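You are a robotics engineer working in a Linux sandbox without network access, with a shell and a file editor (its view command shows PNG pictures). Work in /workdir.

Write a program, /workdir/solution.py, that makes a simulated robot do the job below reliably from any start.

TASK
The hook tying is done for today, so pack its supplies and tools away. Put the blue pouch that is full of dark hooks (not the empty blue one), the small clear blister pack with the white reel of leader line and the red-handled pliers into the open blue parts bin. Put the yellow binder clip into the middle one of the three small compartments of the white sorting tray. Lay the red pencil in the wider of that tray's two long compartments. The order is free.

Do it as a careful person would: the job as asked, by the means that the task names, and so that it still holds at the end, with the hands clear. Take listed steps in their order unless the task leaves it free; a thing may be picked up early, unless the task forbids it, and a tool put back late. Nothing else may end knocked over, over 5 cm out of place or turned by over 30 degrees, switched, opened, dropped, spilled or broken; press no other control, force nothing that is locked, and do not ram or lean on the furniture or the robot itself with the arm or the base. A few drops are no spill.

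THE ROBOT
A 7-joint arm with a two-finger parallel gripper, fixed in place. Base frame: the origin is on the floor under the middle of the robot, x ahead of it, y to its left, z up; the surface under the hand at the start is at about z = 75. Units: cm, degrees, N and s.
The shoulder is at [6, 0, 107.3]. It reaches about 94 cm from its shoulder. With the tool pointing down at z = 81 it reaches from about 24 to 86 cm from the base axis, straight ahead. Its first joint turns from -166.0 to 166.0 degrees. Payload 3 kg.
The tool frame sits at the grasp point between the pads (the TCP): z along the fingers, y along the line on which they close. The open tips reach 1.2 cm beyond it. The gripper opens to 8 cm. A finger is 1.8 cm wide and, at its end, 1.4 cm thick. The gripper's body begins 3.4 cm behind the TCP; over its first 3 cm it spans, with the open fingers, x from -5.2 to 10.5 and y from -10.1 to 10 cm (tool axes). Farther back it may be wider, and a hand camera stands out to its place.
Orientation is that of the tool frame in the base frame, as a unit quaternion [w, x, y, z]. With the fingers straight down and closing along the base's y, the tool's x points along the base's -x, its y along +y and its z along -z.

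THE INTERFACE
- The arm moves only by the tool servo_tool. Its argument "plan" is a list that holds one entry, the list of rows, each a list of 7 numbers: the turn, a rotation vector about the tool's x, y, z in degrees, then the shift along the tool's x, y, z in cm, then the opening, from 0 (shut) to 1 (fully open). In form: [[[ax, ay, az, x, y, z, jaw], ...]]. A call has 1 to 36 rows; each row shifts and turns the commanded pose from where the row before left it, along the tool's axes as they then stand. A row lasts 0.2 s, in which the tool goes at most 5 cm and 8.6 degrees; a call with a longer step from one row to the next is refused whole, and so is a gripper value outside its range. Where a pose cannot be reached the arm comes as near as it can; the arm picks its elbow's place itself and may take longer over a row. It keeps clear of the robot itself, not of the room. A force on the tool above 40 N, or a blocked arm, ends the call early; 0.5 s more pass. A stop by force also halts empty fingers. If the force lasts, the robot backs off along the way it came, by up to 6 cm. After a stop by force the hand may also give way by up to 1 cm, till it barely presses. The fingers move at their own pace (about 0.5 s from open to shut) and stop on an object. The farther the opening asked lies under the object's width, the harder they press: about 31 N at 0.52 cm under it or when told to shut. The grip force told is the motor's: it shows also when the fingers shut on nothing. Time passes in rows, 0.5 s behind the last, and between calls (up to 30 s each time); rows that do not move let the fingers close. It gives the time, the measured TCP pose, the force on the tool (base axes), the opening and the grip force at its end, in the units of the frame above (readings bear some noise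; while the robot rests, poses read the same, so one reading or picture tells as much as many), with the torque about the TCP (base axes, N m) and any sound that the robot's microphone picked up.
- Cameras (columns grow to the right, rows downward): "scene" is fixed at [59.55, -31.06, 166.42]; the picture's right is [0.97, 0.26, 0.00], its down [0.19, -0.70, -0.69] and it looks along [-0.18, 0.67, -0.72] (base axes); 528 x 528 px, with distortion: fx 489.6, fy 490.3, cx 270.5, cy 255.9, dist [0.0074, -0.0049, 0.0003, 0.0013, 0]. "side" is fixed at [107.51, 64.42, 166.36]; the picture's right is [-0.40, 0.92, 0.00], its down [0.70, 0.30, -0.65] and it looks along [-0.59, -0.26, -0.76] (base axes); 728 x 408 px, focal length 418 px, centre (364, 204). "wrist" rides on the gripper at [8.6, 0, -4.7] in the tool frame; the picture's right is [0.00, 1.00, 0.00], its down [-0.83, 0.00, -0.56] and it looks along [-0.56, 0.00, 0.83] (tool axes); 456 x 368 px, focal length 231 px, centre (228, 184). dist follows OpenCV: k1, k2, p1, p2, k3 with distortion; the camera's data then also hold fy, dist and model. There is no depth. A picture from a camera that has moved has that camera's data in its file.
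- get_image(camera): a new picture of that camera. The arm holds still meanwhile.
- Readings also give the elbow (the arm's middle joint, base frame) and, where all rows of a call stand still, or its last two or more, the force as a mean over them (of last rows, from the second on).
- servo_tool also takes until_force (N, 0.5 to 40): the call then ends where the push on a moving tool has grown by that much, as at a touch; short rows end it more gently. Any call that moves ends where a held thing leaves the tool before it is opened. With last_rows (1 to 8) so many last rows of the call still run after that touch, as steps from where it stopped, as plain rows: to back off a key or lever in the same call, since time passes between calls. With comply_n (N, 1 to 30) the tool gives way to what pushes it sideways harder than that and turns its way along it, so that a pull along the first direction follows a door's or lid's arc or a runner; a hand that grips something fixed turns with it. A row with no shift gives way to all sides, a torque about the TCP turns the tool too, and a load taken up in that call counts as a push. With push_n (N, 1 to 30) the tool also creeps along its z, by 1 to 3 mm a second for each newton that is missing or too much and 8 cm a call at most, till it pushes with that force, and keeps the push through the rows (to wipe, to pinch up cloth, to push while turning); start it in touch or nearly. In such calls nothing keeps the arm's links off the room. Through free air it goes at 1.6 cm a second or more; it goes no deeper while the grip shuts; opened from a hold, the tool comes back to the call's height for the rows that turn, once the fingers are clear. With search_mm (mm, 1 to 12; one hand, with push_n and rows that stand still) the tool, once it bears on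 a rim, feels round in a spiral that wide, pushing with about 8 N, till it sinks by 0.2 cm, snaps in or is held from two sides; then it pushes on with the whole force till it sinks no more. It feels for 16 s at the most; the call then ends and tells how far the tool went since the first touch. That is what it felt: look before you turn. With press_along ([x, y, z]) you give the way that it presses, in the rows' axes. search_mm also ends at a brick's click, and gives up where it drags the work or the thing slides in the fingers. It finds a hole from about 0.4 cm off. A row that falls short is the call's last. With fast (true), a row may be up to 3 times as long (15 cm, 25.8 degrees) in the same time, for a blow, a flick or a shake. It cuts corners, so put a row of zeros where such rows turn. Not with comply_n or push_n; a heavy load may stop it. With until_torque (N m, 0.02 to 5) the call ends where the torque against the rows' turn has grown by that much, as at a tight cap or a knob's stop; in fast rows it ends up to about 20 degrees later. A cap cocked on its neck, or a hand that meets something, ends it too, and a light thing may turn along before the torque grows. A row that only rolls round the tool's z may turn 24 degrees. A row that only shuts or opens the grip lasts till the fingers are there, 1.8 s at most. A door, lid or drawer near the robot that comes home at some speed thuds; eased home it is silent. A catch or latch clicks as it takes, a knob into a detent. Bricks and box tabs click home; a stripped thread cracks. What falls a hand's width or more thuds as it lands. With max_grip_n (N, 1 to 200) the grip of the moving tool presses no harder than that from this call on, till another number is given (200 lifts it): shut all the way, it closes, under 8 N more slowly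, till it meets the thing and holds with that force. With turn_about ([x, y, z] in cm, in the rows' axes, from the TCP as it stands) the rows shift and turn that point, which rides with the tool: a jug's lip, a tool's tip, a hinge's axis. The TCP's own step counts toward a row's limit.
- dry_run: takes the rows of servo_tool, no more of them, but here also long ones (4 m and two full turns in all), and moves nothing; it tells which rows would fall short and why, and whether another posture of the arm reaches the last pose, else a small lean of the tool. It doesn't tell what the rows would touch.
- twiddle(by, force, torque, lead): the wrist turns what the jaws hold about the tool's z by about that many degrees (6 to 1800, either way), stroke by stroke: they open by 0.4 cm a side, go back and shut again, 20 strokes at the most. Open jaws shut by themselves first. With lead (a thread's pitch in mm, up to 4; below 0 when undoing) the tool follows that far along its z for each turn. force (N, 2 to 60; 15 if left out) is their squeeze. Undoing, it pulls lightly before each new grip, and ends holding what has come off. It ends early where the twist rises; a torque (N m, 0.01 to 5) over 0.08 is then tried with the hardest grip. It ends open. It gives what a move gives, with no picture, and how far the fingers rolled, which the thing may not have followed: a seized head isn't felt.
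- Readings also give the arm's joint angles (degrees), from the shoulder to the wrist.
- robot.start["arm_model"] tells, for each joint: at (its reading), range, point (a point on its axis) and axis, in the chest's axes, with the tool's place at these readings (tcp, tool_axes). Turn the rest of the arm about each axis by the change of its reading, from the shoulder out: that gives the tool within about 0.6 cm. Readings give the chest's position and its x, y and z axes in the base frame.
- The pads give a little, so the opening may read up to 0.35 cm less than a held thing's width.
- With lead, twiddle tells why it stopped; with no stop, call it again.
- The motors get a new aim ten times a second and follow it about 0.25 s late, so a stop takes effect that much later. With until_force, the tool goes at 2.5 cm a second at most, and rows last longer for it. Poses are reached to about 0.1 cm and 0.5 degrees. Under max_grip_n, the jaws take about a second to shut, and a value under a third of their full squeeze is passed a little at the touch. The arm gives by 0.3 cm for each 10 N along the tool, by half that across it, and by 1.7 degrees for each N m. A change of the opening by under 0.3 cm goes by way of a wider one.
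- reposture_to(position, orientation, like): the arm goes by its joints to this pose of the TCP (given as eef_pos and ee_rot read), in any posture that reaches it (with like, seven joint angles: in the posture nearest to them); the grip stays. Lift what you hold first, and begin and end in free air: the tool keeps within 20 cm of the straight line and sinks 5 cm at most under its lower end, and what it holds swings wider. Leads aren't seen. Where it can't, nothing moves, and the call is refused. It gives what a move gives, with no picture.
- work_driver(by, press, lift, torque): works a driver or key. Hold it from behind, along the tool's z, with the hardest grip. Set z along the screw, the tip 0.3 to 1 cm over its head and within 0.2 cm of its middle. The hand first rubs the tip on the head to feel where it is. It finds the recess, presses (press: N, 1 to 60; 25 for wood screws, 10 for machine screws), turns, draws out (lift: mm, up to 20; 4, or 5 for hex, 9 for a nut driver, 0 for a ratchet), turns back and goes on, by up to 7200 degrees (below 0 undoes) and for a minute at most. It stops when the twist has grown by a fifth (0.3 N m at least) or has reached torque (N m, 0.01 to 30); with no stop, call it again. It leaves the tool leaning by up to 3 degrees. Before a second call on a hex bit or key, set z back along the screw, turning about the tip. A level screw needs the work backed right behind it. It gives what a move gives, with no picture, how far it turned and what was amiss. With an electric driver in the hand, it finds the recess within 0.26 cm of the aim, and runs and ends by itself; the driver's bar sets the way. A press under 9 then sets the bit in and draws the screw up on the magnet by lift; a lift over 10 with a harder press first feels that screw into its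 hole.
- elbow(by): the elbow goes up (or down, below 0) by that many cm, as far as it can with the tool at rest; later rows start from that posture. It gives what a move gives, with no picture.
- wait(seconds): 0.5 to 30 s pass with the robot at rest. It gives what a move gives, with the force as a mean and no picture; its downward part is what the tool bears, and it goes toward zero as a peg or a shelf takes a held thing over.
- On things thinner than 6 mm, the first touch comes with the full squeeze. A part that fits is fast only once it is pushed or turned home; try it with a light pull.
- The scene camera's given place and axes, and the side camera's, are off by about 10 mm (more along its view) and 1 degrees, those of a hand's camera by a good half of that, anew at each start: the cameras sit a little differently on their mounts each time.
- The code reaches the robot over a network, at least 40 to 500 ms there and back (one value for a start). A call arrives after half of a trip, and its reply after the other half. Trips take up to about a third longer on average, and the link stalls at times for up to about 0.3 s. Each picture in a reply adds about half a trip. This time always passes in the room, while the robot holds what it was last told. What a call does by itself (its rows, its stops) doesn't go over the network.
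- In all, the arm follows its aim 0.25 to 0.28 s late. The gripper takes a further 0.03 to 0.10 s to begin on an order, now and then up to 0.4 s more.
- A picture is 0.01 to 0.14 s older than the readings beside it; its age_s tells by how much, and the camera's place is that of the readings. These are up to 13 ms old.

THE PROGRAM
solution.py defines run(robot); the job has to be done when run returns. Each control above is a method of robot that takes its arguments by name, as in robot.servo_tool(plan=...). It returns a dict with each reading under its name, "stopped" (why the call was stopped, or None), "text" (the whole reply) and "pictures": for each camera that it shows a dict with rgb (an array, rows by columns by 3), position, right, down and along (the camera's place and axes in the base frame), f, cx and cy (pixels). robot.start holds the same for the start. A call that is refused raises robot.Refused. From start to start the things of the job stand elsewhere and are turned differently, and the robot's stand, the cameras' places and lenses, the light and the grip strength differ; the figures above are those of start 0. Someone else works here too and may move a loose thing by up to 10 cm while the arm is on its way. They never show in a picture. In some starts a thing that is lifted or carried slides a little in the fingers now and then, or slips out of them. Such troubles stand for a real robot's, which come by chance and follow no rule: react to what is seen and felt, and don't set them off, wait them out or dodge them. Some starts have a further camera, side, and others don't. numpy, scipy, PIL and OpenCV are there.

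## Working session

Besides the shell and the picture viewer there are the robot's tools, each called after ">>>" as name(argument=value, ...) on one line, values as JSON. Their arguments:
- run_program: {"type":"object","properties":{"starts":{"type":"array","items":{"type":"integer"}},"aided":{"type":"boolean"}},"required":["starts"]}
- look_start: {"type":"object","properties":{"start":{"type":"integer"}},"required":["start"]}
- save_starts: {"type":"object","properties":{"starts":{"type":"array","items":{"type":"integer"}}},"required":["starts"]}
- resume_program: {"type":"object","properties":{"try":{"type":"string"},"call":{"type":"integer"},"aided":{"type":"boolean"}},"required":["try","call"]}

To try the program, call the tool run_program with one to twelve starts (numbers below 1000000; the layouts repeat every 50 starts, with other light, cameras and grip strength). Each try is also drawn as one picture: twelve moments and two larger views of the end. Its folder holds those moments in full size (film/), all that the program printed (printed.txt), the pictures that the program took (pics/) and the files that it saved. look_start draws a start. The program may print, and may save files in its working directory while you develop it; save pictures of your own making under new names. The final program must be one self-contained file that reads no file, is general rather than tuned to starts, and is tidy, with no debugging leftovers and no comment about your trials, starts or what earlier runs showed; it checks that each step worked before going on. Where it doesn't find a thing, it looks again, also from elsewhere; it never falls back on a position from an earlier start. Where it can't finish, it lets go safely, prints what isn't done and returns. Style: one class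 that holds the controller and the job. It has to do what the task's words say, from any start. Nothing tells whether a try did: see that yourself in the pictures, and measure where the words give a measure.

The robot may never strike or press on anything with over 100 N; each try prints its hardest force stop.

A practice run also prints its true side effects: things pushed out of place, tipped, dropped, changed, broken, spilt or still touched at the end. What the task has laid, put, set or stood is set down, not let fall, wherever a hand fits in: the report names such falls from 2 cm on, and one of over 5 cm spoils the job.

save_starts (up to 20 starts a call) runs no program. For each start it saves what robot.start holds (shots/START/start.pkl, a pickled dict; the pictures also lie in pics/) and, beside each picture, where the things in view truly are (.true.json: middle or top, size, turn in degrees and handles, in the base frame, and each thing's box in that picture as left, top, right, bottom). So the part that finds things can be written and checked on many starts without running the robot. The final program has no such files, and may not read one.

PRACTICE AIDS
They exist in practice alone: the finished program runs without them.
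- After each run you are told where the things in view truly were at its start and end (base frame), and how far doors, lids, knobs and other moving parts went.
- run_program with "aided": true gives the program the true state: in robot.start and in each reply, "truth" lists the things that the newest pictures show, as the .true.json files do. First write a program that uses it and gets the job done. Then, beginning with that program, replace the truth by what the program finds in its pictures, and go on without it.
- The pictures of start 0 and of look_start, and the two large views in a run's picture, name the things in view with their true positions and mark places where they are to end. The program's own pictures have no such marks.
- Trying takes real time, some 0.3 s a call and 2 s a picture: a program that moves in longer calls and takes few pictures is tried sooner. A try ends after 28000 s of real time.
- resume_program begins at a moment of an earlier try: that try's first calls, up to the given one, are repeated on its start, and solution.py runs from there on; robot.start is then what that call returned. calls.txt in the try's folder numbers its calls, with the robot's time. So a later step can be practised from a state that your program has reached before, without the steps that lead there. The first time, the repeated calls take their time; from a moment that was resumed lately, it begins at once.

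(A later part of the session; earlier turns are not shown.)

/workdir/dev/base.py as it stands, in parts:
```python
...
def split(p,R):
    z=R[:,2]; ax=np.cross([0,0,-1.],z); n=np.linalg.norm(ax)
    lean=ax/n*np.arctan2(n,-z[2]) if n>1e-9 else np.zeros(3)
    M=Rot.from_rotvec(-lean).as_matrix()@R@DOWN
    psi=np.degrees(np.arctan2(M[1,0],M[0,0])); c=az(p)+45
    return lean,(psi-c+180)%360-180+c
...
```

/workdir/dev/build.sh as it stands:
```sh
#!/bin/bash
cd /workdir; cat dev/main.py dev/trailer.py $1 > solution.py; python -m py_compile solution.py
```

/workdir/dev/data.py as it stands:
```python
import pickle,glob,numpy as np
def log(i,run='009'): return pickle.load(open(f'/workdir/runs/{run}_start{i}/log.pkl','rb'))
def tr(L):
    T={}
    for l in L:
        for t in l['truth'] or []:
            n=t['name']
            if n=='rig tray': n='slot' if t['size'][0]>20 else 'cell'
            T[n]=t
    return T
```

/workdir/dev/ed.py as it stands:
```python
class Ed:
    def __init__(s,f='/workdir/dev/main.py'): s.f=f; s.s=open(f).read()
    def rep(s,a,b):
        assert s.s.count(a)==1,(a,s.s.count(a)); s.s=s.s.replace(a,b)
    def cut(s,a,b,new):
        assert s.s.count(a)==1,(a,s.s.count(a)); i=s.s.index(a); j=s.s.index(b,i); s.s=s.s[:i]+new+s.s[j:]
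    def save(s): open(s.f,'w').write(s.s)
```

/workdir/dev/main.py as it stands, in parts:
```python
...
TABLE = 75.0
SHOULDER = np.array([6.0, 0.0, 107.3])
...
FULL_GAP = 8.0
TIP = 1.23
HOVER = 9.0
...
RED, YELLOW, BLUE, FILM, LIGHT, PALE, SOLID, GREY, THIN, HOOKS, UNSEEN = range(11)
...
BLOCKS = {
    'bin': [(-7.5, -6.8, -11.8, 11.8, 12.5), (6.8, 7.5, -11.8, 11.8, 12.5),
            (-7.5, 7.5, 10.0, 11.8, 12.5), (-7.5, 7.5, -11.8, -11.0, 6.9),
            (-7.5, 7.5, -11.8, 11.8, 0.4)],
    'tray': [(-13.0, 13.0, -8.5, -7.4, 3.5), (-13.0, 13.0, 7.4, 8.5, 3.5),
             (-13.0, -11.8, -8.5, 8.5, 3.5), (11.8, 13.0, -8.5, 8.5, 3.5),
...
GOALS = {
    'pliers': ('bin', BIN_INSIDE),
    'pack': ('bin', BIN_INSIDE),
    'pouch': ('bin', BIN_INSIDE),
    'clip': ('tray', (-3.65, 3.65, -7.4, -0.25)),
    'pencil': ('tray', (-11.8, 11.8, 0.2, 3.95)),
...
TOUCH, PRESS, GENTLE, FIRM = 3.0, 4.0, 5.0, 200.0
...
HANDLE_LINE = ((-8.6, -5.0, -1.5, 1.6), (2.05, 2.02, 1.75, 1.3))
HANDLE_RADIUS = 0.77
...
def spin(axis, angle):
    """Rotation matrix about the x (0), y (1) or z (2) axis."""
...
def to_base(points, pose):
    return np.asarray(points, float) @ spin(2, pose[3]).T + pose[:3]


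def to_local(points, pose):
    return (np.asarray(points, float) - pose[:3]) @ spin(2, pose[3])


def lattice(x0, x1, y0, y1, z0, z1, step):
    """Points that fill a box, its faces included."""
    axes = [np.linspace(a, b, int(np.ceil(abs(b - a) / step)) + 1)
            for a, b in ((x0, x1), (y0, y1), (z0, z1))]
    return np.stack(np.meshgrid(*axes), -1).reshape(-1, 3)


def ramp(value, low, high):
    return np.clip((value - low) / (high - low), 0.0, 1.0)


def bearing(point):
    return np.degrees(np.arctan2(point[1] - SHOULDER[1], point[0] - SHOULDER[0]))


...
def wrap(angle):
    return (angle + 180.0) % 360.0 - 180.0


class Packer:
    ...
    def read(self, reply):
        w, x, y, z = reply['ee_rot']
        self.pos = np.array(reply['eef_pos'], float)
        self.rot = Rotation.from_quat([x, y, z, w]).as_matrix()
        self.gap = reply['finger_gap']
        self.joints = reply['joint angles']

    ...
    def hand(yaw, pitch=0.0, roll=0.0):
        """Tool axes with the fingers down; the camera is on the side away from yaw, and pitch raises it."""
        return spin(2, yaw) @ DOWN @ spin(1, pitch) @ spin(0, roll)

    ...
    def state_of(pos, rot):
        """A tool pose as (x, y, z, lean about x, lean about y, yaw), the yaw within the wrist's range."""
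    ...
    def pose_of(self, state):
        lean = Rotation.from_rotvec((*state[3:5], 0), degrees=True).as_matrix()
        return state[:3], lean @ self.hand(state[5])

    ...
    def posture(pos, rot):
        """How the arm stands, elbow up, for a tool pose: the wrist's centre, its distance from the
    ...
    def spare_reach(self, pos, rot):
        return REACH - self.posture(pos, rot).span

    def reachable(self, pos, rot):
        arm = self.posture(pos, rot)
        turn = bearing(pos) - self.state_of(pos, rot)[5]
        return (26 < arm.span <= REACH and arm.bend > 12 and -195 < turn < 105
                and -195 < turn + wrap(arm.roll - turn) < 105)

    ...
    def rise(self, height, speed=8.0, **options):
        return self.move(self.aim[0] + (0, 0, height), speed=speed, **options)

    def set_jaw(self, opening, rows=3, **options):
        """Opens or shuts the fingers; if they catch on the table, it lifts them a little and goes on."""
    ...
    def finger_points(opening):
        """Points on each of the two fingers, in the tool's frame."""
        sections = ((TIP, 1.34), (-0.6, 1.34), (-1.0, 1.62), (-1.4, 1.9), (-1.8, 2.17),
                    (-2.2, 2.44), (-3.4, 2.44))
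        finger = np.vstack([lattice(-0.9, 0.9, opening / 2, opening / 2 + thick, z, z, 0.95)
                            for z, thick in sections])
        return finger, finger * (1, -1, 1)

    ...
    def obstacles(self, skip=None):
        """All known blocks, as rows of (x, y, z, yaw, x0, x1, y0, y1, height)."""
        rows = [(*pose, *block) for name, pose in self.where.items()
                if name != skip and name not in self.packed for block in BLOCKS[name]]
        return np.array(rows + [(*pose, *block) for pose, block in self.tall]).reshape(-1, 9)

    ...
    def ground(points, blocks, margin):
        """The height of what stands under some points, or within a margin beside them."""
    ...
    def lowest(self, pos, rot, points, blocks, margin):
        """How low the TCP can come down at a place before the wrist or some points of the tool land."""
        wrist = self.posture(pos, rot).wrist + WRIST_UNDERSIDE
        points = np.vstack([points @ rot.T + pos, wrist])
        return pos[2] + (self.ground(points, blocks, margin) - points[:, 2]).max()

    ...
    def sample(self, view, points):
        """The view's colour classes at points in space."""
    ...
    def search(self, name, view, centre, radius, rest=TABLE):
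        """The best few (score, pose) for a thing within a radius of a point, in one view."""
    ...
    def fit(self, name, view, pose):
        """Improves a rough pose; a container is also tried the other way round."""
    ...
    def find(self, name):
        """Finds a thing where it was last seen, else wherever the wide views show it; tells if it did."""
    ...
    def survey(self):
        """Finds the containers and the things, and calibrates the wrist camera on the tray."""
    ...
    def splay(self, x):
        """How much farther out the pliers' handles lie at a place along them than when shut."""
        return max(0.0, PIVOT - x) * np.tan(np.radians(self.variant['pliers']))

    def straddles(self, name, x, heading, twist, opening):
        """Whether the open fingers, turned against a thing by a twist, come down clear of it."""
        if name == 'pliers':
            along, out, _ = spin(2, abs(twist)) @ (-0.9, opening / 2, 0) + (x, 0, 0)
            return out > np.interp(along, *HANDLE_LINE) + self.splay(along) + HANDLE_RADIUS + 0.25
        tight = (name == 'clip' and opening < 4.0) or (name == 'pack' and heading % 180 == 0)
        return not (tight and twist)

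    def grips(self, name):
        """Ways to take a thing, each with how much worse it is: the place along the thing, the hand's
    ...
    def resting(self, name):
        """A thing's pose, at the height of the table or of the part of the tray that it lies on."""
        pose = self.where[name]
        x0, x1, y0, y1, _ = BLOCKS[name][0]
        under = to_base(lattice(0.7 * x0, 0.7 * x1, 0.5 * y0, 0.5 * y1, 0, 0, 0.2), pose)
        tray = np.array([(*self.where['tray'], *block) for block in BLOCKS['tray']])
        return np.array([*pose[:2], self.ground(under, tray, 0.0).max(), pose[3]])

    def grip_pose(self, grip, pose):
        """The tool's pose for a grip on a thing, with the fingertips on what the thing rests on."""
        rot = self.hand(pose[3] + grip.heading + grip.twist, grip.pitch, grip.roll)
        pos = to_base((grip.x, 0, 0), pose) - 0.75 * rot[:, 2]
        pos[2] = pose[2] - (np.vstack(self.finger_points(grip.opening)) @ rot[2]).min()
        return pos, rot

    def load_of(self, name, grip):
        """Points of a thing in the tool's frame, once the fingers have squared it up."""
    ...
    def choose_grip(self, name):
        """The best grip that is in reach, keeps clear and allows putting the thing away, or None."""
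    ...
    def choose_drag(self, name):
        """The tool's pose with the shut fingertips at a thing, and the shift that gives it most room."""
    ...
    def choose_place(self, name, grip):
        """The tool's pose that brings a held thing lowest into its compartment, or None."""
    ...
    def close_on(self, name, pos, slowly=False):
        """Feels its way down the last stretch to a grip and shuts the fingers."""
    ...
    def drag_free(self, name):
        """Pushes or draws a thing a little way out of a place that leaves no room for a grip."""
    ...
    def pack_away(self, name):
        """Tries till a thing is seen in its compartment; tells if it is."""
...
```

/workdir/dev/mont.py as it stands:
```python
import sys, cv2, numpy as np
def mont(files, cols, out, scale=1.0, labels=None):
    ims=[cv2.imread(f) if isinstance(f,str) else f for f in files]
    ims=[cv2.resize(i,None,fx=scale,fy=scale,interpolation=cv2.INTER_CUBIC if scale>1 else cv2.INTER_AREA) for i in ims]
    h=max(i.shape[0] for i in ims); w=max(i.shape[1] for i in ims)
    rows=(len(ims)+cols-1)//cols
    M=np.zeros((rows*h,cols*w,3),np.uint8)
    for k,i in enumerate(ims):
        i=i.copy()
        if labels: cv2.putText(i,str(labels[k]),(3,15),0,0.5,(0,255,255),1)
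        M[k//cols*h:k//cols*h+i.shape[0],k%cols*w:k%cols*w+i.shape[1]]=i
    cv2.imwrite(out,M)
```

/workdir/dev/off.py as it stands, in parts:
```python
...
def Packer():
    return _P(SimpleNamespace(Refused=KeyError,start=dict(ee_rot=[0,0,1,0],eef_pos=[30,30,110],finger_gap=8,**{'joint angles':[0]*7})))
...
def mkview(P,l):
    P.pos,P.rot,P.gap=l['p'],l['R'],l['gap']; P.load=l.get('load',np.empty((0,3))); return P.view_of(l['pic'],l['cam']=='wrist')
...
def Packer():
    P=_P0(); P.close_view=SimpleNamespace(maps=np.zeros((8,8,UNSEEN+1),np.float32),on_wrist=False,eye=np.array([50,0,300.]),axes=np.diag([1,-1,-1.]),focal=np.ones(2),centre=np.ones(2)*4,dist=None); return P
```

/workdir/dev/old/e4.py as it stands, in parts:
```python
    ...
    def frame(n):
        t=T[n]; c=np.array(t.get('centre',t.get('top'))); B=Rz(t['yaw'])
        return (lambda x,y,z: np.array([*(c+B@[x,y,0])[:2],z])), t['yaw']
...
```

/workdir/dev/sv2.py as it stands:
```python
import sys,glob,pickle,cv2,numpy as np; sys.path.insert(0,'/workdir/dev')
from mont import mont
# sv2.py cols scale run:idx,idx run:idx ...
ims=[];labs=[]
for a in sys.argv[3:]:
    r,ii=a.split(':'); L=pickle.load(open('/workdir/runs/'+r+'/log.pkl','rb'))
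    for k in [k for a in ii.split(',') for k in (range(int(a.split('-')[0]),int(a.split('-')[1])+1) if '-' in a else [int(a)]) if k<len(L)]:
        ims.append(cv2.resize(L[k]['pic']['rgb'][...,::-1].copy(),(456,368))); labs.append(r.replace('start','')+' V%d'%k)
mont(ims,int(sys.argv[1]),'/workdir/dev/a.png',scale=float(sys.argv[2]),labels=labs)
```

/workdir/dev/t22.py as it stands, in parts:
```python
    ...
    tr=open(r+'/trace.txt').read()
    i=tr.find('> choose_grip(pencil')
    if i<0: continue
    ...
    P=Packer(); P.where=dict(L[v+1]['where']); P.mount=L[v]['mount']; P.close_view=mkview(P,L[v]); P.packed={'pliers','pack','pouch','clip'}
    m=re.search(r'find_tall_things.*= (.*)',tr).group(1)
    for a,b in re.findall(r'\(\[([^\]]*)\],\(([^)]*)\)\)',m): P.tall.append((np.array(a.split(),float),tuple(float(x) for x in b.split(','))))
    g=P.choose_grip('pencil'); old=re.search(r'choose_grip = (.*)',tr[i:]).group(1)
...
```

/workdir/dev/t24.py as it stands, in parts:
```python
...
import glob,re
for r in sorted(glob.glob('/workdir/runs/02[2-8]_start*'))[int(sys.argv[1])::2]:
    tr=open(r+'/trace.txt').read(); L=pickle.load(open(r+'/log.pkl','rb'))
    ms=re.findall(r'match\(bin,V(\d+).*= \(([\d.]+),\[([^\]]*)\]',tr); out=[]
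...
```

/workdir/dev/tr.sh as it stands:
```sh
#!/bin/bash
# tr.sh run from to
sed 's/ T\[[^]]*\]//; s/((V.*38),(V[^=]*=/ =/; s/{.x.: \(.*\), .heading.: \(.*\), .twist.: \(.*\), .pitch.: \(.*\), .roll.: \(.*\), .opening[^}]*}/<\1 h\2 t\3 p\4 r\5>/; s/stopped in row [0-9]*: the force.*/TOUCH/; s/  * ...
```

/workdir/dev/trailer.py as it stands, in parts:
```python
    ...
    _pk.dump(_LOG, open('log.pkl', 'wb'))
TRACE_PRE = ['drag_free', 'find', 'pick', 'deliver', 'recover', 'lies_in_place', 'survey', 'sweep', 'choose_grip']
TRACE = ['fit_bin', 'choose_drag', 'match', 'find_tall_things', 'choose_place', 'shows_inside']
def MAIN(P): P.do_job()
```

```bash
cd /workdir; dev/tr.sh 029_start20 | sed -n '/> find(pencil/,$p' | awk '/^> pick/{p=1} /^> recover|^> deliver/{p=0} p||/match\(pencil|choose_drag/' | grep -v "p\[[^,]*,[^,]*, \(8[0-9]\|79\)" | cut -c1-112 | sed 's/ q\[.*\]//' | head -64; dev/tr.sh 029_start20 | grep -B9 "^! pick.*clip" | cut -c1-112| sed 's/ q\[.*\]//'
```

```text
 match(pencil,V43,[ 82.44 37.92 75. 128. ],14) = (0.45,[ 82.02 37.84 75. 126.54])
 match(pencil,V44,[ 82.44 37.92 75. 128. ],14) = (0.63,[ 81.91 38.57 75. 127.72])
> pick(pencil,<4 h0 t45 p20 r6>)
 #140 t346 p[79.82, 41.1, 77.89] g4.40 F[-0.4, 0.0, 0.2] 
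 #141 t348 p[79.9, 41.1, 76.87] g4.40 F[0.0, -0.1, 0.7] 
 #142 t352 p[79.95, 41.09, 77.17] g0.03 F[0.5, -0.6, 6.6] 
 #143 t353 p[79.95, 41.1, 77.17] g0.03 F[-1.1, 0.1, 6.3] 
! pick RuntimeError('no proper hold on the pencil')
 match(pencil,V48,[ 82.48 38.05 75.89 126.93],14) = (0.88,[ 82.31 37.71 75. 130.57])
> pick(pencil,<4 h0 t30 p20 r6>)
 #154 t381 p[79.62, 40.7, 77.77] g3.76 F[1.3, -0.4, 1.2] 
 #155 t383 p[79.51, 40.68, 76.86] g3.76 F[-0.2, 0.2, -0.4] 
 #156 t386 p[79.57, 40.72, 77.13] g0.00 F[0.6, -1.6, 5.3] 
 #157 t388 p[79.56, 40.73, 77.13] g0.00 F[-0.3, -0.8, 4.5] 
! pick RuntimeError('no proper hold on the pencil')
 match(pencil,V52,[ 82.33 37.72 75. 130.18],14) = (0.87,[ 82.83 38.31 75. 133.11])
> pick(pencil,<0 h0 t30 p28 r6>)
 #168 t415 p[82.56, 38.04, 77.73] g3.82 F[-0.8, 0.6, -0.9] 
 #169 t417 p[82.54, 38.05, 76.89] g3.82 F[0.1, -0.4, 0.5] 
 #170 t420 p[82.59, 38.07, 77.1] g0.01 F[-0.8, -0.1, 3.7] 
 #171 t422 p[82.59, 38.07, 77.1] g0.01 F[-1.3, -1.5, 4.2] 
! pick RuntimeError('no proper hold on the pencil')
 match(pencil,V56,[ 82.88 38.19 75. 131.93],14) = (0.88,[ 83.53 38.87 75. 134.79])
> pick(pencil,<0 h0 t45 p28 r6>)
 #182 t449 p[83.05, 38.57, 77.73] g4.39 F[-0.3, 0.1, 1.0] 
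 #183 t451 p[83.15, 38.57, 76.85] g4.39 F[-0.2, -0.2, 0.0] 
 #184 t455 p[83.19, 38.49, 77.12] g0.00 F[0.0, -1.0, 4.8] 
 #185 t457 p[83.19, 38.49, 77.12] g0.00 F[-0.7, -0.6, 4.2] 
! pick RuntimeError('no proper hold on the pencil')
 match(pencil,V60,[ 83.46 38.86 75.23 133.77],14) = (0.94,[ 83.91 39.19 75. 140.64])
 choose_drag(pencil) = ([79.82 44.62 76.76],R,[-4.68 -1.76 0. ])
 match(pencil,V62,[ 81.57 38.31 75. 140.64],14) = (0.62,[ 82.49 37.55 75. 142.63])
> pick(pencil,<6 h0 t30 p10 r6>)
 #208 t519 p[77.47, 41.05, 77.43] g3.78 F[-0.3, 0.0, 1.1] 
 #209 t521 p[77.44, 40.97, 76.7] g3.78 F[0.4, 0.0, 0.4] TOUCH
 #210 t523 p[77.45, 40.98, 76.7] g3.78 F[0.4, 0.6, -0.5] 
 #211 t526 p[77.4, 41.06, 76.96] g0.02 F[-1.5, 0.1, 4.0] 
 #212 t528 p[77.4, 41.07, 76.96] g0.02 F[-0.7, -0.3, 3.5] 
! pick RuntimeError('no proper hold on the pencil')
 match(pencil,V66,[ 82.45 37.64 75. 142.56],14) = (0.93,[ 83.92 40.77 75. 166.44])
> pick(pencil,<4 h0 t15 p20 r6>)
 #223 t556 p[79.63, 41.65, 77.44] g3.21 F[-0.7, 1.1, -0.3] 
 #224 t559 p[79.62, 41.7, 76.73] g3.20 F[-0.6, 0.2, 1.2] TOUCH
 #225 t560 p[79.7, 41.63, 76.73] g3.18 F[0.7, 0.3, 0.9] 
 #226 t563 p[79.8, 41.63, 77.15] g0.00 F[-0.6, -0.9, 4.9] 
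 #227 t565 p[79.8, 41.62, 77.15] g0.00 F[-0.4, -1.1, 5.3] 
! pick RuntimeError('no proper hold on the pencil')
 match(pencil,V70,[ 83.86 40.76 75.69 166.97],14) = (0.69,[ 83.76 40.42 75. 169.3 ])
> pick(pencil,<4 h0 t0 p20 r6>)
 #238 t593 p[79.72, 41.34, 77.93] g2.60 F[-0.9, -0.3, -0.3] 
 #239 t595 p[79.64, 41.21, 77.06] g2.60 F[-0.1, 0.0, -0.6] 
 #240 t596 p[79.69, 41.2, 76.77] g2.60 F[-0.3, -0.2, 0.3] 
 #241 t598 p[79.68, 41.2, 76.75] g0.53 F[0.4, 0.0, -0.5] 
 #242 t600 p[79.7, 41.23, 78.72] g0.53 F[0.7, 0.2, 0.3] 
 match(pencil,V74,[ 0.89 76.18 75.12 131.77],11,75.40) = (0.67,[ -1.15 75.18 75.4 133.53])
> pick(clip,<0 h180 t20 p20 r0>)
 #99 t263 p[22.58, 40.34, 85.36] g4.56 F[0.1, -0.7, 0.3] 
 #101 t266 p[22.58, 40.24, 79.79] g4.56 F[-0.7, 0.7, 0.4] 
 #103 t268 p[22.61, 40.25, 77.39] g4.56 F[1.0, 0.0, -0.7] 
 #104 t270 p[22.62, 40.33, 76.44] g4.55 F[-0.1, -0.5, 1.5] TOUCH
 #105 t272 p[22.63, 40.33, 76.7] g4.56 F[-0.7, 1.1, 0.6] 
 #106 t273 p[22.55, 40.36, 76.69] g2.53 F[0.3, 0.4, 0.0] TOUCH
 #107 t275 p[22.57, 40.35, 76.8] g0.00 F[-0.3, -0.2, 0.1] 
 #108 t276 p[22.57, 40.35, 76.8] g0.00 F[0.0, 0.4, -0.3] 
! pick RuntimeError('no proper hold on the clip')
```

```bash
cd /workdir/dev; cat > hard.py <<'E'
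from off import *
import re,glob
def layout(run,name='pencil'):
    r='/workdir/runs/'+run; tr=open(r+'/trace.txt').read(); i=tr.find('> choose_grip('+name)
    v,pose=re.findall(r'match\('+name+r',V(\d+).*\[([^\]]*)\]\)\n',tr[:i])[-1]; v=int(v); L=pickle.load(open(r+'/log.pkl','rb'))
    P=Packer(); P.where=dict(L[v]['where']); P.where[name]=np.array(pose.split(),float); P.mount=L[v]['mount']; P.close_view=mkview(P,L[v]); P.packed=set(list(GOALS)[:list(GOALS).index(name)])
    m=re.search(r'find_tall_things.*= (.*)',tr).group(1)
    for a,b in re.findall(r'\(\[([^\]]*)\],\(([^)]*)\)\)',m): P.tall.append((np.array(a.split(),float),tuple(float(x) for x in b.split(','))))
    return P
HARD=['029_start30','029_start20','029_start17','029_start31','029_start24','026_start78','022_start26']
E
cat > /tmp/a.py <<'E'
import sys; sys.path.insert(0,'/workdir/dev')
from hard import *
for run in HARD:
    P=layout(run); pose=P.resting('pencil'); blocks=P.obstacles('pencil'); print(run,pose,'r',np.hypot(*(pose[:2]-SHOULDER[:2])).round(),'rel',wrap(pose[3]-bearing(pose)).round())
    for tw in (0,15,-15):
      ok=[]
      for x,h,p in itertools.product((-7,-6,-4,0,4,6,7),(0,180),(-45,-35,-20,-10,0,10,20,28,35,42,50)):
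        g=SimpleNamespace(x=x,heading=h,twist=tw,pitch=p,roll=0,opening=2.6); pos,rot=P.grip_pose(g,pose)
        if not(P.reachable(pos,rot) and P.reachable(pos+(0,0,HOVER),rot)): continue
        pts=np.vstack([P.body+(0,0,.4),*P.finger_points(2.6)])
        m=[m for m in (2,1.1,.5) if P.lowest(pos,rot,pts,blocks,m)<pos[2]+.3]
        if m: ok.append((x,h,p,m[0],'P' if P.choose_place('pencil',g) is not None else '-'))
      print('  ',tw,' '.join('%d/%d/%d/%.1f%s'%o for o in ok[:14]))
E
export OMP_NUM_THREADS=1 OPENBLAS_NUM_THREADS=1; time python /tmp/a.py
```

```text
029_start30 [ 76.48 -34.87  75.    90.99] r 79.0 rel 117.0
   0 
   15 
   -15 4/0/50/0.5P 6/0/35/0.5P 6/0/42/1.1P 6/0/50/2.0P 7/0/35/1.1P 7/0/42/2.0P 7/0/50/2.0P 7/180/-20/0.5P
029_start20 [ 81.91  38.57  75.   127.72] r 85.0 rel 101.0
   0 
   15 
   -15 
029_start17 [ 71.14  48.61  75.   159.31] r 81.0 rel 123.0
   0 
   15 -4/0/20/1.1P
   -15 
029_start31 [ 73.52  45.57  75.   168.67] r 81.0 rel 135.0
   0 
   15 -4/0/20/0.5P
   -15 
029_start24 [ 85.14  33.49  75.   131.62] r 86.0 rel 109.0
   0 
   15 
   -15 
026_start78 [ 83.39 -33.71  75.    86.56] r 84.0 rel 110.0
   0 
   15 0/0/50/2.0P 4/0/35/2.0P 4/0/42/2.0P 4/0/50/2.0- 6/0/28/2.0P 6/0/35/2.0P 6/0/42/2.0P 6/0/50/2.0- 7/0/28/2.0P 7/0/35/2.0P 7/0/42/2.0- 7/0/50/2.0-
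   -15 
022_start26 [60.58 38.89 75.   29.57] r 67.0 rel -6.0
   0 
   15 
   -15 -7/0/-10/0.5P -7/180/10/0.5P -7/180/35/1.1P -6/0/-10/0.5P -6/180/10/0.5P -6/180/35/1.1P -6/180/42/1.1P -4/180/35/0.5P -4/180/42/1.1P
real	0m13.013s
user	0m11.962s
sys	0m0.647s
```

```bash
cd /workdir; for r in 025_start20 026_start70; do dev/tr.sh $r | grep "^> pick(clip"; done; cat > /tmp/a.py <<'E'
import sys; sys.path.insert(0,'/workdir/dev')
from hard import *
P=layout('029_start20','clip'); pose=P.resting('clip'); blocks=P.obstacles('clip'); print(pose,{k:v[:2] for k,v in P.where.items()})
for cost,g in sorted(P.grips('clip'),key=lambda o:o[0])[:14]:
    pos,rot=P.grip_pose(g,pose); f=np.vstack(P.finger_points(g.opening)); tips=f[f[:,2]==TIP]@rot.T+pos
    a=P.posture(pos,rot)
    print(round(cost,1),g.heading,g.twist,g.pitch,g.roll,P.reachable(pos,rot),round(a.bend),P.sample(P.close_view,tips)[:,LIGHT].mean().round(2),P.lowest(pos,rot,np.vstack([P.body,f]),blocks,1.1)-pos[2],P.choose_place('clip',g) is not None)
E
python /tmp/a.py; python dev/sv2.py 4 0.7 029_start20:$(dev/tr.sh 029_start20 | grep -o "match(clip,V[0-9]*" | head -1 | sed 's/.*V//' | awk '{print $1"-"$1+5}')
```

```text
> pick(clip,<0 h0 t0 p10 r0>)
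> pick(clip,<0 h0 t0 p10 r0>)
[22.76 40.48 75.    1.27] {'tray': array([ 0.99, 76.11]), 'bin': array([73.69, 11.19]), 'pliers': array([72.14, 11.89]), 'pack': array([70.85, 11.02]), 'pouch': array([71.44, 12.33]), 'clip': array([22.76, 40.48]), 'pencil': array([82.44, 37.92]), 'empty pouch': array([68.17, 74.06])}
0.0 0 0 0 0 False 11 0.22 0.0 True
0.0 180 0 0 0 False 11 0.22 0.0 True
1.7 0 0 10 0 True 20 0.24 0.0 True
1.7 0 0 -10 0 False 11 0.2 0.0 True
1.7 180 0 10 0 False 11 0.2 0.0 True
1.7 180 0 -10 0 True 20 0.24 0.0 True
3.0 0 0 0 6 True 20 0.23 0.0 True
3.0 0 0 0 -6 False 3 0.21 0.0 True
3.0 180 0 0 6 False 3 0.21 0.0 True
3.0 180 0 0 -6 True 20 0.23 0.0 True
3.3 0 0 20 0 True 32 0.25 0.0 True
3.3 180 0 20 0 True 19 0.17 0.0 True
4.0 0 0 0 0 False 11 0.14 0.0 True
4.0 0 20 0 0 False 11 0.05 0.0 True
```

View /workdir/dev/a.png

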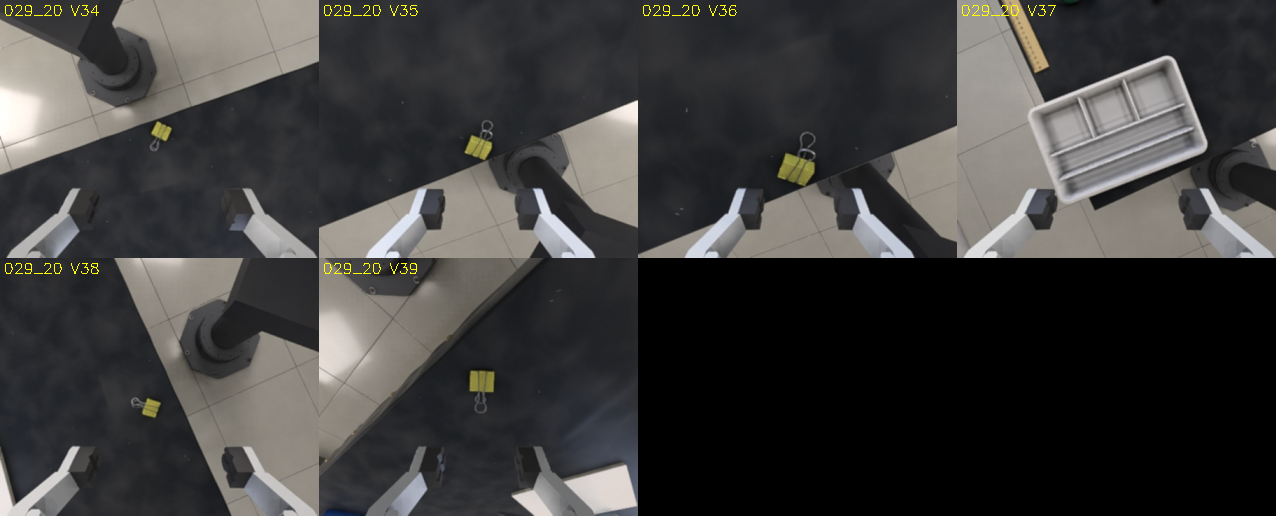

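```bash
cd /workdir; cp dev/main.py dev/main_v6.py; cat > dev/e20.py <<'E'
import sys; sys.path.insert(0,'/workdir/dev')
from ed import Ed
e=Ed()
e.cut("# Where the shut fingertips go to shift","# The match above","""# Where the shut fingertips go to shift each thing: on top of it, or beside it on either side.
TOP_SPOTS = {'pliers': [(4.0, 0)],
             'pack': list(itertools.product((-2, 0, 2), (-2, 0, 2))),
             'pouch': list(itertools.product((-3, 0, 3), (-3, 0, 3)))}
SIDE_SPOTS = {'pliers': [(-5.5, 4.4), (-2.5, 4.3), (0.5, 4.0), (3.8, 3.0), (6.5, 2.7)],
              'clip': [(-0.6, 2.9), (0.6, 2.9), (2.6, 2.5), (-2.8, 0.0), (-2.8, 1.2)],
              'pencil': [(-5, 2.1), (-2, 2.1), (0, 2.1), (2, 2.1), (5, 2.1), (-10.3, 0), (10.3, 0)]}
""")
e.cut("    def straddles(self","    def resting(self",'''    def sound(self, name, grip):
        """Whether the fingers of a twisted grip come down clear of a thing and can square it up."""
        twist = abs(grip.twist)
        if name == 'pliers':
            along, out, _ = spin(2, twist) @ (-0.9, grip.opening / 2, 0) + (grip.x, 0, 0)
            return out > np.interp(along, *HANDLE_LINE) + self.splay(along) + HANDLE_RADIUS + 0.25
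        if name == 'pencil':
            return not twist or (not grip.roll and (twist <= 15 or abs(grip.pitch) <= 10))
        return not twist or grip.heading % 180 == 90

    def grips(self, name):
        """Ways to take a thing, each with how much worse it is: the place along the thing, the hand's
        heading to it, the twist by which the closing fingers turn it, the hand's lean and its opening."""
        spots, headings, twists, openings = {0: 0}, {0: 0, 180: 0}, (0,), {FULL_GAP: 0}
        pitches, rolls = (0, 10, 20, -10), {0: 0}
        if name == 'pliers':
            spots, twists = {-1.5: 0, -0.3: 2, -2.8: 2, 0.6: 6}, (0, 15, -15, 30, -30)
        elif name == 'pack':
            headings, twists, rolls = {90: 0, 270: 0, 0: 8, 180: 8}, (0, 15, -15), {0: 0, 6: 5, -6: 5}
        elif name == 'pouch':
            headings, pitches = dict.fromkeys(range(0, 360, 15), 0), (0, 8, 16)
            rolls = {0: 0, 6: 12, -6: 12}
        elif name == 'clip':
            openings, rolls = {4.6: 0, 3.6: 4}, {0: 0, 6: 3, -6: 3}
        else:
            spots, twists = {-6: 0, 6: 0, -4: 3, 4: 3, 0: 9}, (0, 15, -15, 30, -30, 45, -45)
            openings, pitches, rolls = {2.6: 0}, (0, 10, 20, 28, 35, -10), {0: 0, 6: 12, -6: 12}
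        for x, heading, twist, opening, pitch, roll in itertools.product(
                spots, headings, twists, openings, pitches, rolls):
            grip = SimpleNamespace(x=x, heading=heading, twist=twist, pitch=pitch, roll=roll,
                                   opening=opening, blocked=False)
            failed = [old for old in self.tried[name] if old.x == x]
            repeats = any(abs(wrap(2 * (heading + twist - old.heading - old.twist))) <= 90 if old.blocked
                          else (old.heading, old.twist) == (heading, twist) for old in failed)
            cost = (spots[x] + headings[heading] + openings[opening] + rolls[roll]
                    + abs(twist) / 5 + abs(pitch) / 6 + 4 * len(failed))
            if name == 'pencil':
                cost += 0.5 * (x * (heading - 90) > 0) + abs(twist * pitch) / 80
                grip.opening += abs(twist) / 25
            if self.sound(name, grip) and not repeats:
                yield cost, grip

''')
e.cut("    def choose_grip(self","    def choose_place(self",'''    def clear_grips(self, name, pose):
        """The (cost, grip) that are in reach and keep clear of all else, for a thing in some pose."""
        blocks = self.obstacles(name)
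        for cost, grip in self.grips(name):
            pos, rot = self.grip_pose(grip, pose)
            if not self.reachable(pos, rot, HOVER):
                continue
            fingers = np.vstack(self.finger_points(grip.opening))
            points = np.vstack([self.body + (0, 0, 0.4), fingers])
            cramp = next((cramp for margin, cramp in ((2.0, 0), (1.1, 3), (0.5, 9))
                          if self.lowest(pos, rot, points, blocks, margin) < pos[2] + 0.3), None)
            if cramp is None:
                continue
            if grip.twist and self.lowest(pos, rot, self.load_of(name, grip), blocks, 0.2) > pos[2] + 1.0:
                if name != 'pencil' or abs(grip.twist) > 15:
                    continue
                cost += 6
            if name == 'pencil':
                under = self.sample(self.close_view, fingers[fingers[:, 2] == TIP] @ rot.T + pos)
                cost += 8 * ramp(under[:, LIGHT].mean(), 0.03, 0.2)
            yield cost + cramp + max(0.0, 1.5 - self.spare_reach(pos, rot)), grip

    def choose_grip(self, name):
        """The best clear grip that allows putting the thing away, or None."""
        useless = set()
        for _, grip in sorted(self.clear_grips(name, self.resting(name)), key=first):
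            hold = (grip.x, grip.heading, grip.pitch, grip.roll)
            if hold not in useless and self.choose_place(name, grip) is not None:
                return grip
            useless.add(hold)
        return None

    def pushes(self, name):
        """Ways to shift a thing: a spot for the fingertips and their moves, each with how far it takes
        the thing's point there along. All are in the thing's frame."""
        moves = [spin(2, angle)[:, 0] * length for angle in range(0, 360, 15) for length in (1.5, 3.0, 5.0)]
        for spot in TOP_SPOTS.get(name, ()):
            follows = 0.3 if name in SIDE_SPOTS else 0.8
            yield np.array([*spot, 0.15]), [(move, move * follows) for move in moves]
        for x, y in {(x, side * y) for x, y in SIDE_SPOTS.get(name, ()) for side in (1, -1)}:
            inward = np.array([0, -np.sign(y), 0] if abs(y) > 2 else [-np.sign(x), 0, 0])
            spot = np.array([x, y, 0.3 * BLOCKS[name][0][4] - 0.1]) - inward * self.splay(x) * (name == 'pliers')
            least = 0.99 if name == 'pencil' else 0.85
            yield spot, [(move, move * (1 - 0.7 / np.linalg.norm(move))) for move in moves
                         if move @ inward > least * np.linalg.norm(move)]

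    def pushed(self, name, pose, spot, slide):
        """A thing's pose after a point of it has slid. The pencil rolls more than it turns."""
        turn = np.cross(spot, slide)[2] / (GYRATION[name] ** 2 + spot @ spot)
        return np.r_[to_base(slide - np.cross((0, 0, turn), spot), pose), pose[3] + np.degrees(turn)]

    def crowding(self, name, pose, after):
        """How bad a shift is: what the thing bumps into, and how cramped, far or off the cloth it ends."""
        blocks = self.obstacles(name)
        outline = np.vstack([lattice(*block[:4], 0, 0, 0.8) for block in BLOCKS[name]])
        way = [to_base(outline, pose + part * (after - pose)) for part in (0.3, 0.6, 1.0)]
        bumps = sum(np.maximum(self.ground(at, blocks, 0.0) - pose[2], 0).mean() for at in way)
        room = way[-1][::4]
        if name in SIDE_SPOTS:
            room = np.vstack([room, to_base(lattice(0, 0, -10, 10, 0, 0, 1.0), after)])
        near = sum(np.maximum(self.ground(room, blocks, margin) - pose[2], 0).mean() for margin in range(8))
        itself = np.array([(*pose, *block) for block in BLOCKS[name]])
        light = self.sample(self.close_view, way[-1])[:, LIGHT] * (self.ground(way[-1], itself, 0.6) == TABLE)
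        return 10 * bumps + 30 * light.mean(), near + max(0.0, np.hypot(*(after[:3] - SHOULDER)[:2]) - 75)

    def choose_push(self, name):
        """The tool's pose with the shut fingertips at a thing, and the shift that best opens a grip."""
        pose, blocks = self.resting(name), self.obstacles(name)
        points = np.vstack([self.body, *self.finger_points(0.0)])
        hands = [self.hand(yaw, pitch) for pitch in (0, -15, 20, -25, 40) for yaw in range(0, 360, 20)]

        def clear(pos, rot):
            return (self.reachable(pos, rot, HOVER)
                    and self.lowest(pos, rot, points, blocks, 0.4) < pos[2] + 0.4 * BLOCKS[name][0][4])

        options = []
        for spot, moves in self.pushes(name):
            starts = [(to_base(spot + (0, 0, 0.9 * abs(rot[2, 0])), pose) - TIP * rot[:, 2], rot) for rot in hands]
            starts = [start for start in starts if clear(*start)]
            for move, slide in moves if starts else ():
                after = self.pushed(name, pose, spot, slide)
                harm, cramp = self.crowding(name, pose, after)
                options.append((harm + cramp, harm, after, spin(2, pose[3]) @ move, starts))
        best = []
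        for cost, harm, after, shift, starts in sorted(options, key=first):
            start = next((start for start in starts if clear(start[0] + shift, start[1])), None)
            if start is not None and len(best) < 20:
                ease = [grip_cost for grip_cost, _ in self.clear_grips(name, after)]
                best.append((cost + 3 * harm + np.mean(sorted(ease + [40.0] * 4)[:4]), *start, shift))
        if not best:
            raise RuntimeError(f'there is no room to get at the {name}')
        return min(best, key=first)[1:]

''')
e.rep("""    def reachable(self, pos, rot):
        arm""","""    def reachable(self, pos, rot, above=0.0):
        \"\"\"Whether the arm can take a pose, and also stand by some height above it.\"\"\"
        arm""")
e.rep("""                and -195 < turn + wrap(arm.roll - turn) < 105)""","""                and -195 < turn + wrap(arm.roll - turn) < 105
                and (not above or self.reachable(pos + (0, 0, above), rot)))""")
e.rep("""                if (best is None or cost < best[0]) and self.reachable(pos, rot) and \\
                        self.reachable(pos + (0, 0, 10), rot) and pos[2] < TABLE + BLOCKS[container][0][4] + 2:
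""","""                if (cost < best[0] and pos[2] < TABLE + BLOCKS[container][0][4] + 2
                        and self.reachable(pos, rot, 10.0)):
""")
e.rep("        best = None\n        for heading, (pitch","        best = (np.inf,)\n        for heading, (pitch")
e.rep("        return None if best is None else best[1:]","        return best[1:] or None")
e.rep("def wrap(angle):","def first(items):\n    return items[0]\n\n\ndef wrap(angle):")
e.rep("# The match above which","# Each thing's radius of gyration under a push.\nGYRATION = {'pliers': 5.2, 'pack': 3.4, 'pouch': 5.2, 'clip': 1.9, 'pencil': 14.0}\n# The match above which")
e.rep("""        pos, rot, shift = self.choose_drag(name)
""","""        self.tried[name].clear()
        pos, rot, shift = self.choose_push(name)
""")
e.rep("""        self.where[name][:2] += shift[:2] / 2
        self.tried[name].clear()
""","""        self.where[name][:2] += shift[:2] / 2
""")
e.rep("def drag_free(","def push_free("); e.rep("self.drag_free(","self.push_free(")
# gentle closing on a twisted pencil until it is off the table
e.rep("""        self.close_on(name, pos, slowly=grip.twist and name in ('pencil', 'pliers'))
        if name != 'pouch' and self.pos[2] > pos[2] + 0.3:
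            self.set_jaw(self.gap + 1.0)
            self.close_on(name, pos)
""","""        swings = name == 'pencil' and grip.twist
        squeeze = GENTLE if name == 'pouch' or swings else FIRM
        self.close_on(name, pos, squeeze)
        if name != 'pouch' and self.pos[2] > pos[2] + 0.3:
            self.set_jaw(self.gap + 1.0)
            self.close_on(name, pos, squeeze)
""")
e.rep("""        if name == 'pouch':
            self.rise(6.0, speed=6.0)
""","""        if swings:
            self.set_jaw(0.0, max_grip_n=FIRM)
        if name == 'pouch':
            self.rise(6.0, speed=6.0)
""")
e.rep("def close_on(self, name, pos, slowly=False):","def close_on(self, name, pos, squeeze):")
e.rep("""        if slowly:
            self.set_jaw(0.0, max_grip_n=GENTLE)
        self.set_jaw(0.0, max_grip_n=GENTLE if name == 'pouch' else FIRM)
""","""        self.set_jaw(0.0, max_grip_n=squeeze)
""")
e.s=e.s.replace("key=lambda option: option[0]","key=first").replace("key=lambda result: result[0]","key=first").replace("key=lambda fit: fit[0]","key=first").replace("key=lambda side: side[0]","key=first").replace("key=lambda item: -item[0]","key=first, reverse=True")
e.rep("for first in range(0, count, 36):\n            poses = [self.aim] + [self.pose_of(state) for state in path[first:first + 36]]","for row in range(0, count, 36):\n            poses = [self.aim] + [self.pose_of(state) for state in path[row:row + 36]]")
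e.save()
E
python dev/e20.py; sed -i "s/'drag_free'/'push_free'/; s/'choose_drag'/'choose_push'/" dev/trailer.py; cd dev; cat > t25.py <<'E'
from hard import *
import time
rng=np.random.default_rng(0)
for run in HARD[int(sys.argv[1])::2]:
  P=layout(run); p0=P.where['pencil'].copy()
  for d in ([0,0,0,0],[1,-8.5,0,0],[2,2,0,10]):
    if d[1]<0 and 'start30' not in run: continue
    P.where['pencil']=p0+d; res=''; t0=time.time()
    for k in range(4):
        g=P.choose_grip('pencil')
        if g: res+=str([g.x,g.heading,g.twist,g.pitch,g.roll]); break
        try: pos,rot,shift=P.choose_push('pencil')
        except RuntimeError: res+='X'; break
        p=P.where['pencil']; tip=to_local(pos+TIP*rot[:,2],p); tip[2]=0; mv=shift@spin(2,p[3])
        P.where['pencil']=P.pushed('pencil',p,tip,mv*(1-.7/np.linalg.norm(mv))); res+='%s%s lean%s '%(tip[:2].round(),mv[:2].round(1),np.hypot(*P.state_of(pos,rot)[3:5]).round())
    print(run,d,res,round(time.time()-t0),flush=True)
E
export OMP_NUM_THREADS=1 OPENBLAS_NUM_THREADS=1; python t25.py 0 > o1.txt 2>&1 & python t25.py 1 > o2.txt 2>&1; wait; cat o1.txt o2.txt
```

```text
029_start30 [0, 0, 0, 0] [6, 0, -15, 35, 0] 2
029_start30 [1, -8.5, 0, 0] X 2
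029_start30 [2, 2, 0, 10] [6, 0, -15, 28, 0] 2
029_start17 [0, 0, 0, 0] [-4, 0, 15, 20, 0] 1
029_start17 [2, 2, 0, 10] [4, 0, 30, 10, 0] 1
029_start24 [0, 0, 0, 0] [ 5. -2.][0. 5.] lean40.0 [6, 180, 0, -10, 0] 11
029_start24 [2, 2, 0, 10] [5. 2.][-0.  -1.5] lean40.0 [10. -0.][-1.5  0. ] lean25.0 [10. -0.][-3.  0.] lean40.0 [10. -0.][-1.5  0. ] lean40.0  18
022_start26 [0, 0, 0, 0] [-6, 180, -15, 10, 0] 2
022_start26 [2, 2, 0, 10] [6, 0, 30, 10, 0] 2
029_start20 [0, 0, 0, 0] [ 5. -2.][0. 5.] lean40.0 [6, 0, 15, 10, 0] 21
029_start20 [2, 2, 0, 10] [10. -0.][-1.5  0. ] lean20.0 [10. -0.][-1.5  0. ] lean25.0 [10. -0.][-1.5  0. ] lean25.0 [10. -0.][-1.5  0. ] lean25.0  26
029_start31 [0, 0, 0, 0] [6, 0, 45, 0, 0] 1
029_start31 [2, 2, 0, 10] [6, 0, 30, 10, 0] 1
026_start78 [0, 0, 0, 0] [6, 0, 15, 28, 0] 1
026_start78 [2, 2, 0, 10] [6, 0, 15, 20, 0] 1
```

```bash
cd /workdir; cat > dev/e21.py <<'E'
import sys; sys.path.insert(0,'/workdir/dev')
from ed import Ed
e=Ed()
e.rep('''        """Whether the fingers of a twisted grip come down clear of a thing and can square it up."""''','''        """Whether the fingers of a twisted grip come down clear of a thing and can square it up.
        Leaning ones may ride over the pencil, so they are kept for when pushing it has not helped."""''')
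e.rep("""            return not twist or (not grip.roll and (twist <= 15 or abs(grip.pitch) <= 10))
""","""            level = not grip.roll and (twist <= 15 or abs(grip.pitch) <= 10)
            return level or not twist or self.pushes_made[name] >= 2
""")
e.rep("""        self.tried[name].clear()
        pos, rot, shift = self.choose_push(name)
""","""        self.tried[name].clear()
        self.pushes_made[name] += 1
        pos, rot, shift = self.choose_push(name)
""")
e.rep("        self.packed = set()\n","        self.pushes_made = dict.fromkeys(GOALS, 0)\n        self.packed = set()\n")
e.rep("+ abs(twist * pitch) / 80\n","+ abs(twist) * (abs(pitch) + 4 * abs(roll)) / 80\n")
e.save()
E
python dev/e21.py; cat > dev/x9.py <<'E'
def MAIN(P):
    P.survey(); P.packed = {'pliers', 'pack', 'pouch', 'clip'}
    for n in P.packed: P.where.pop(n, None)
    print(P.pack_away('pencil'))
E
dev/build.sh dev/x9.py
```

```text
(no output)
```

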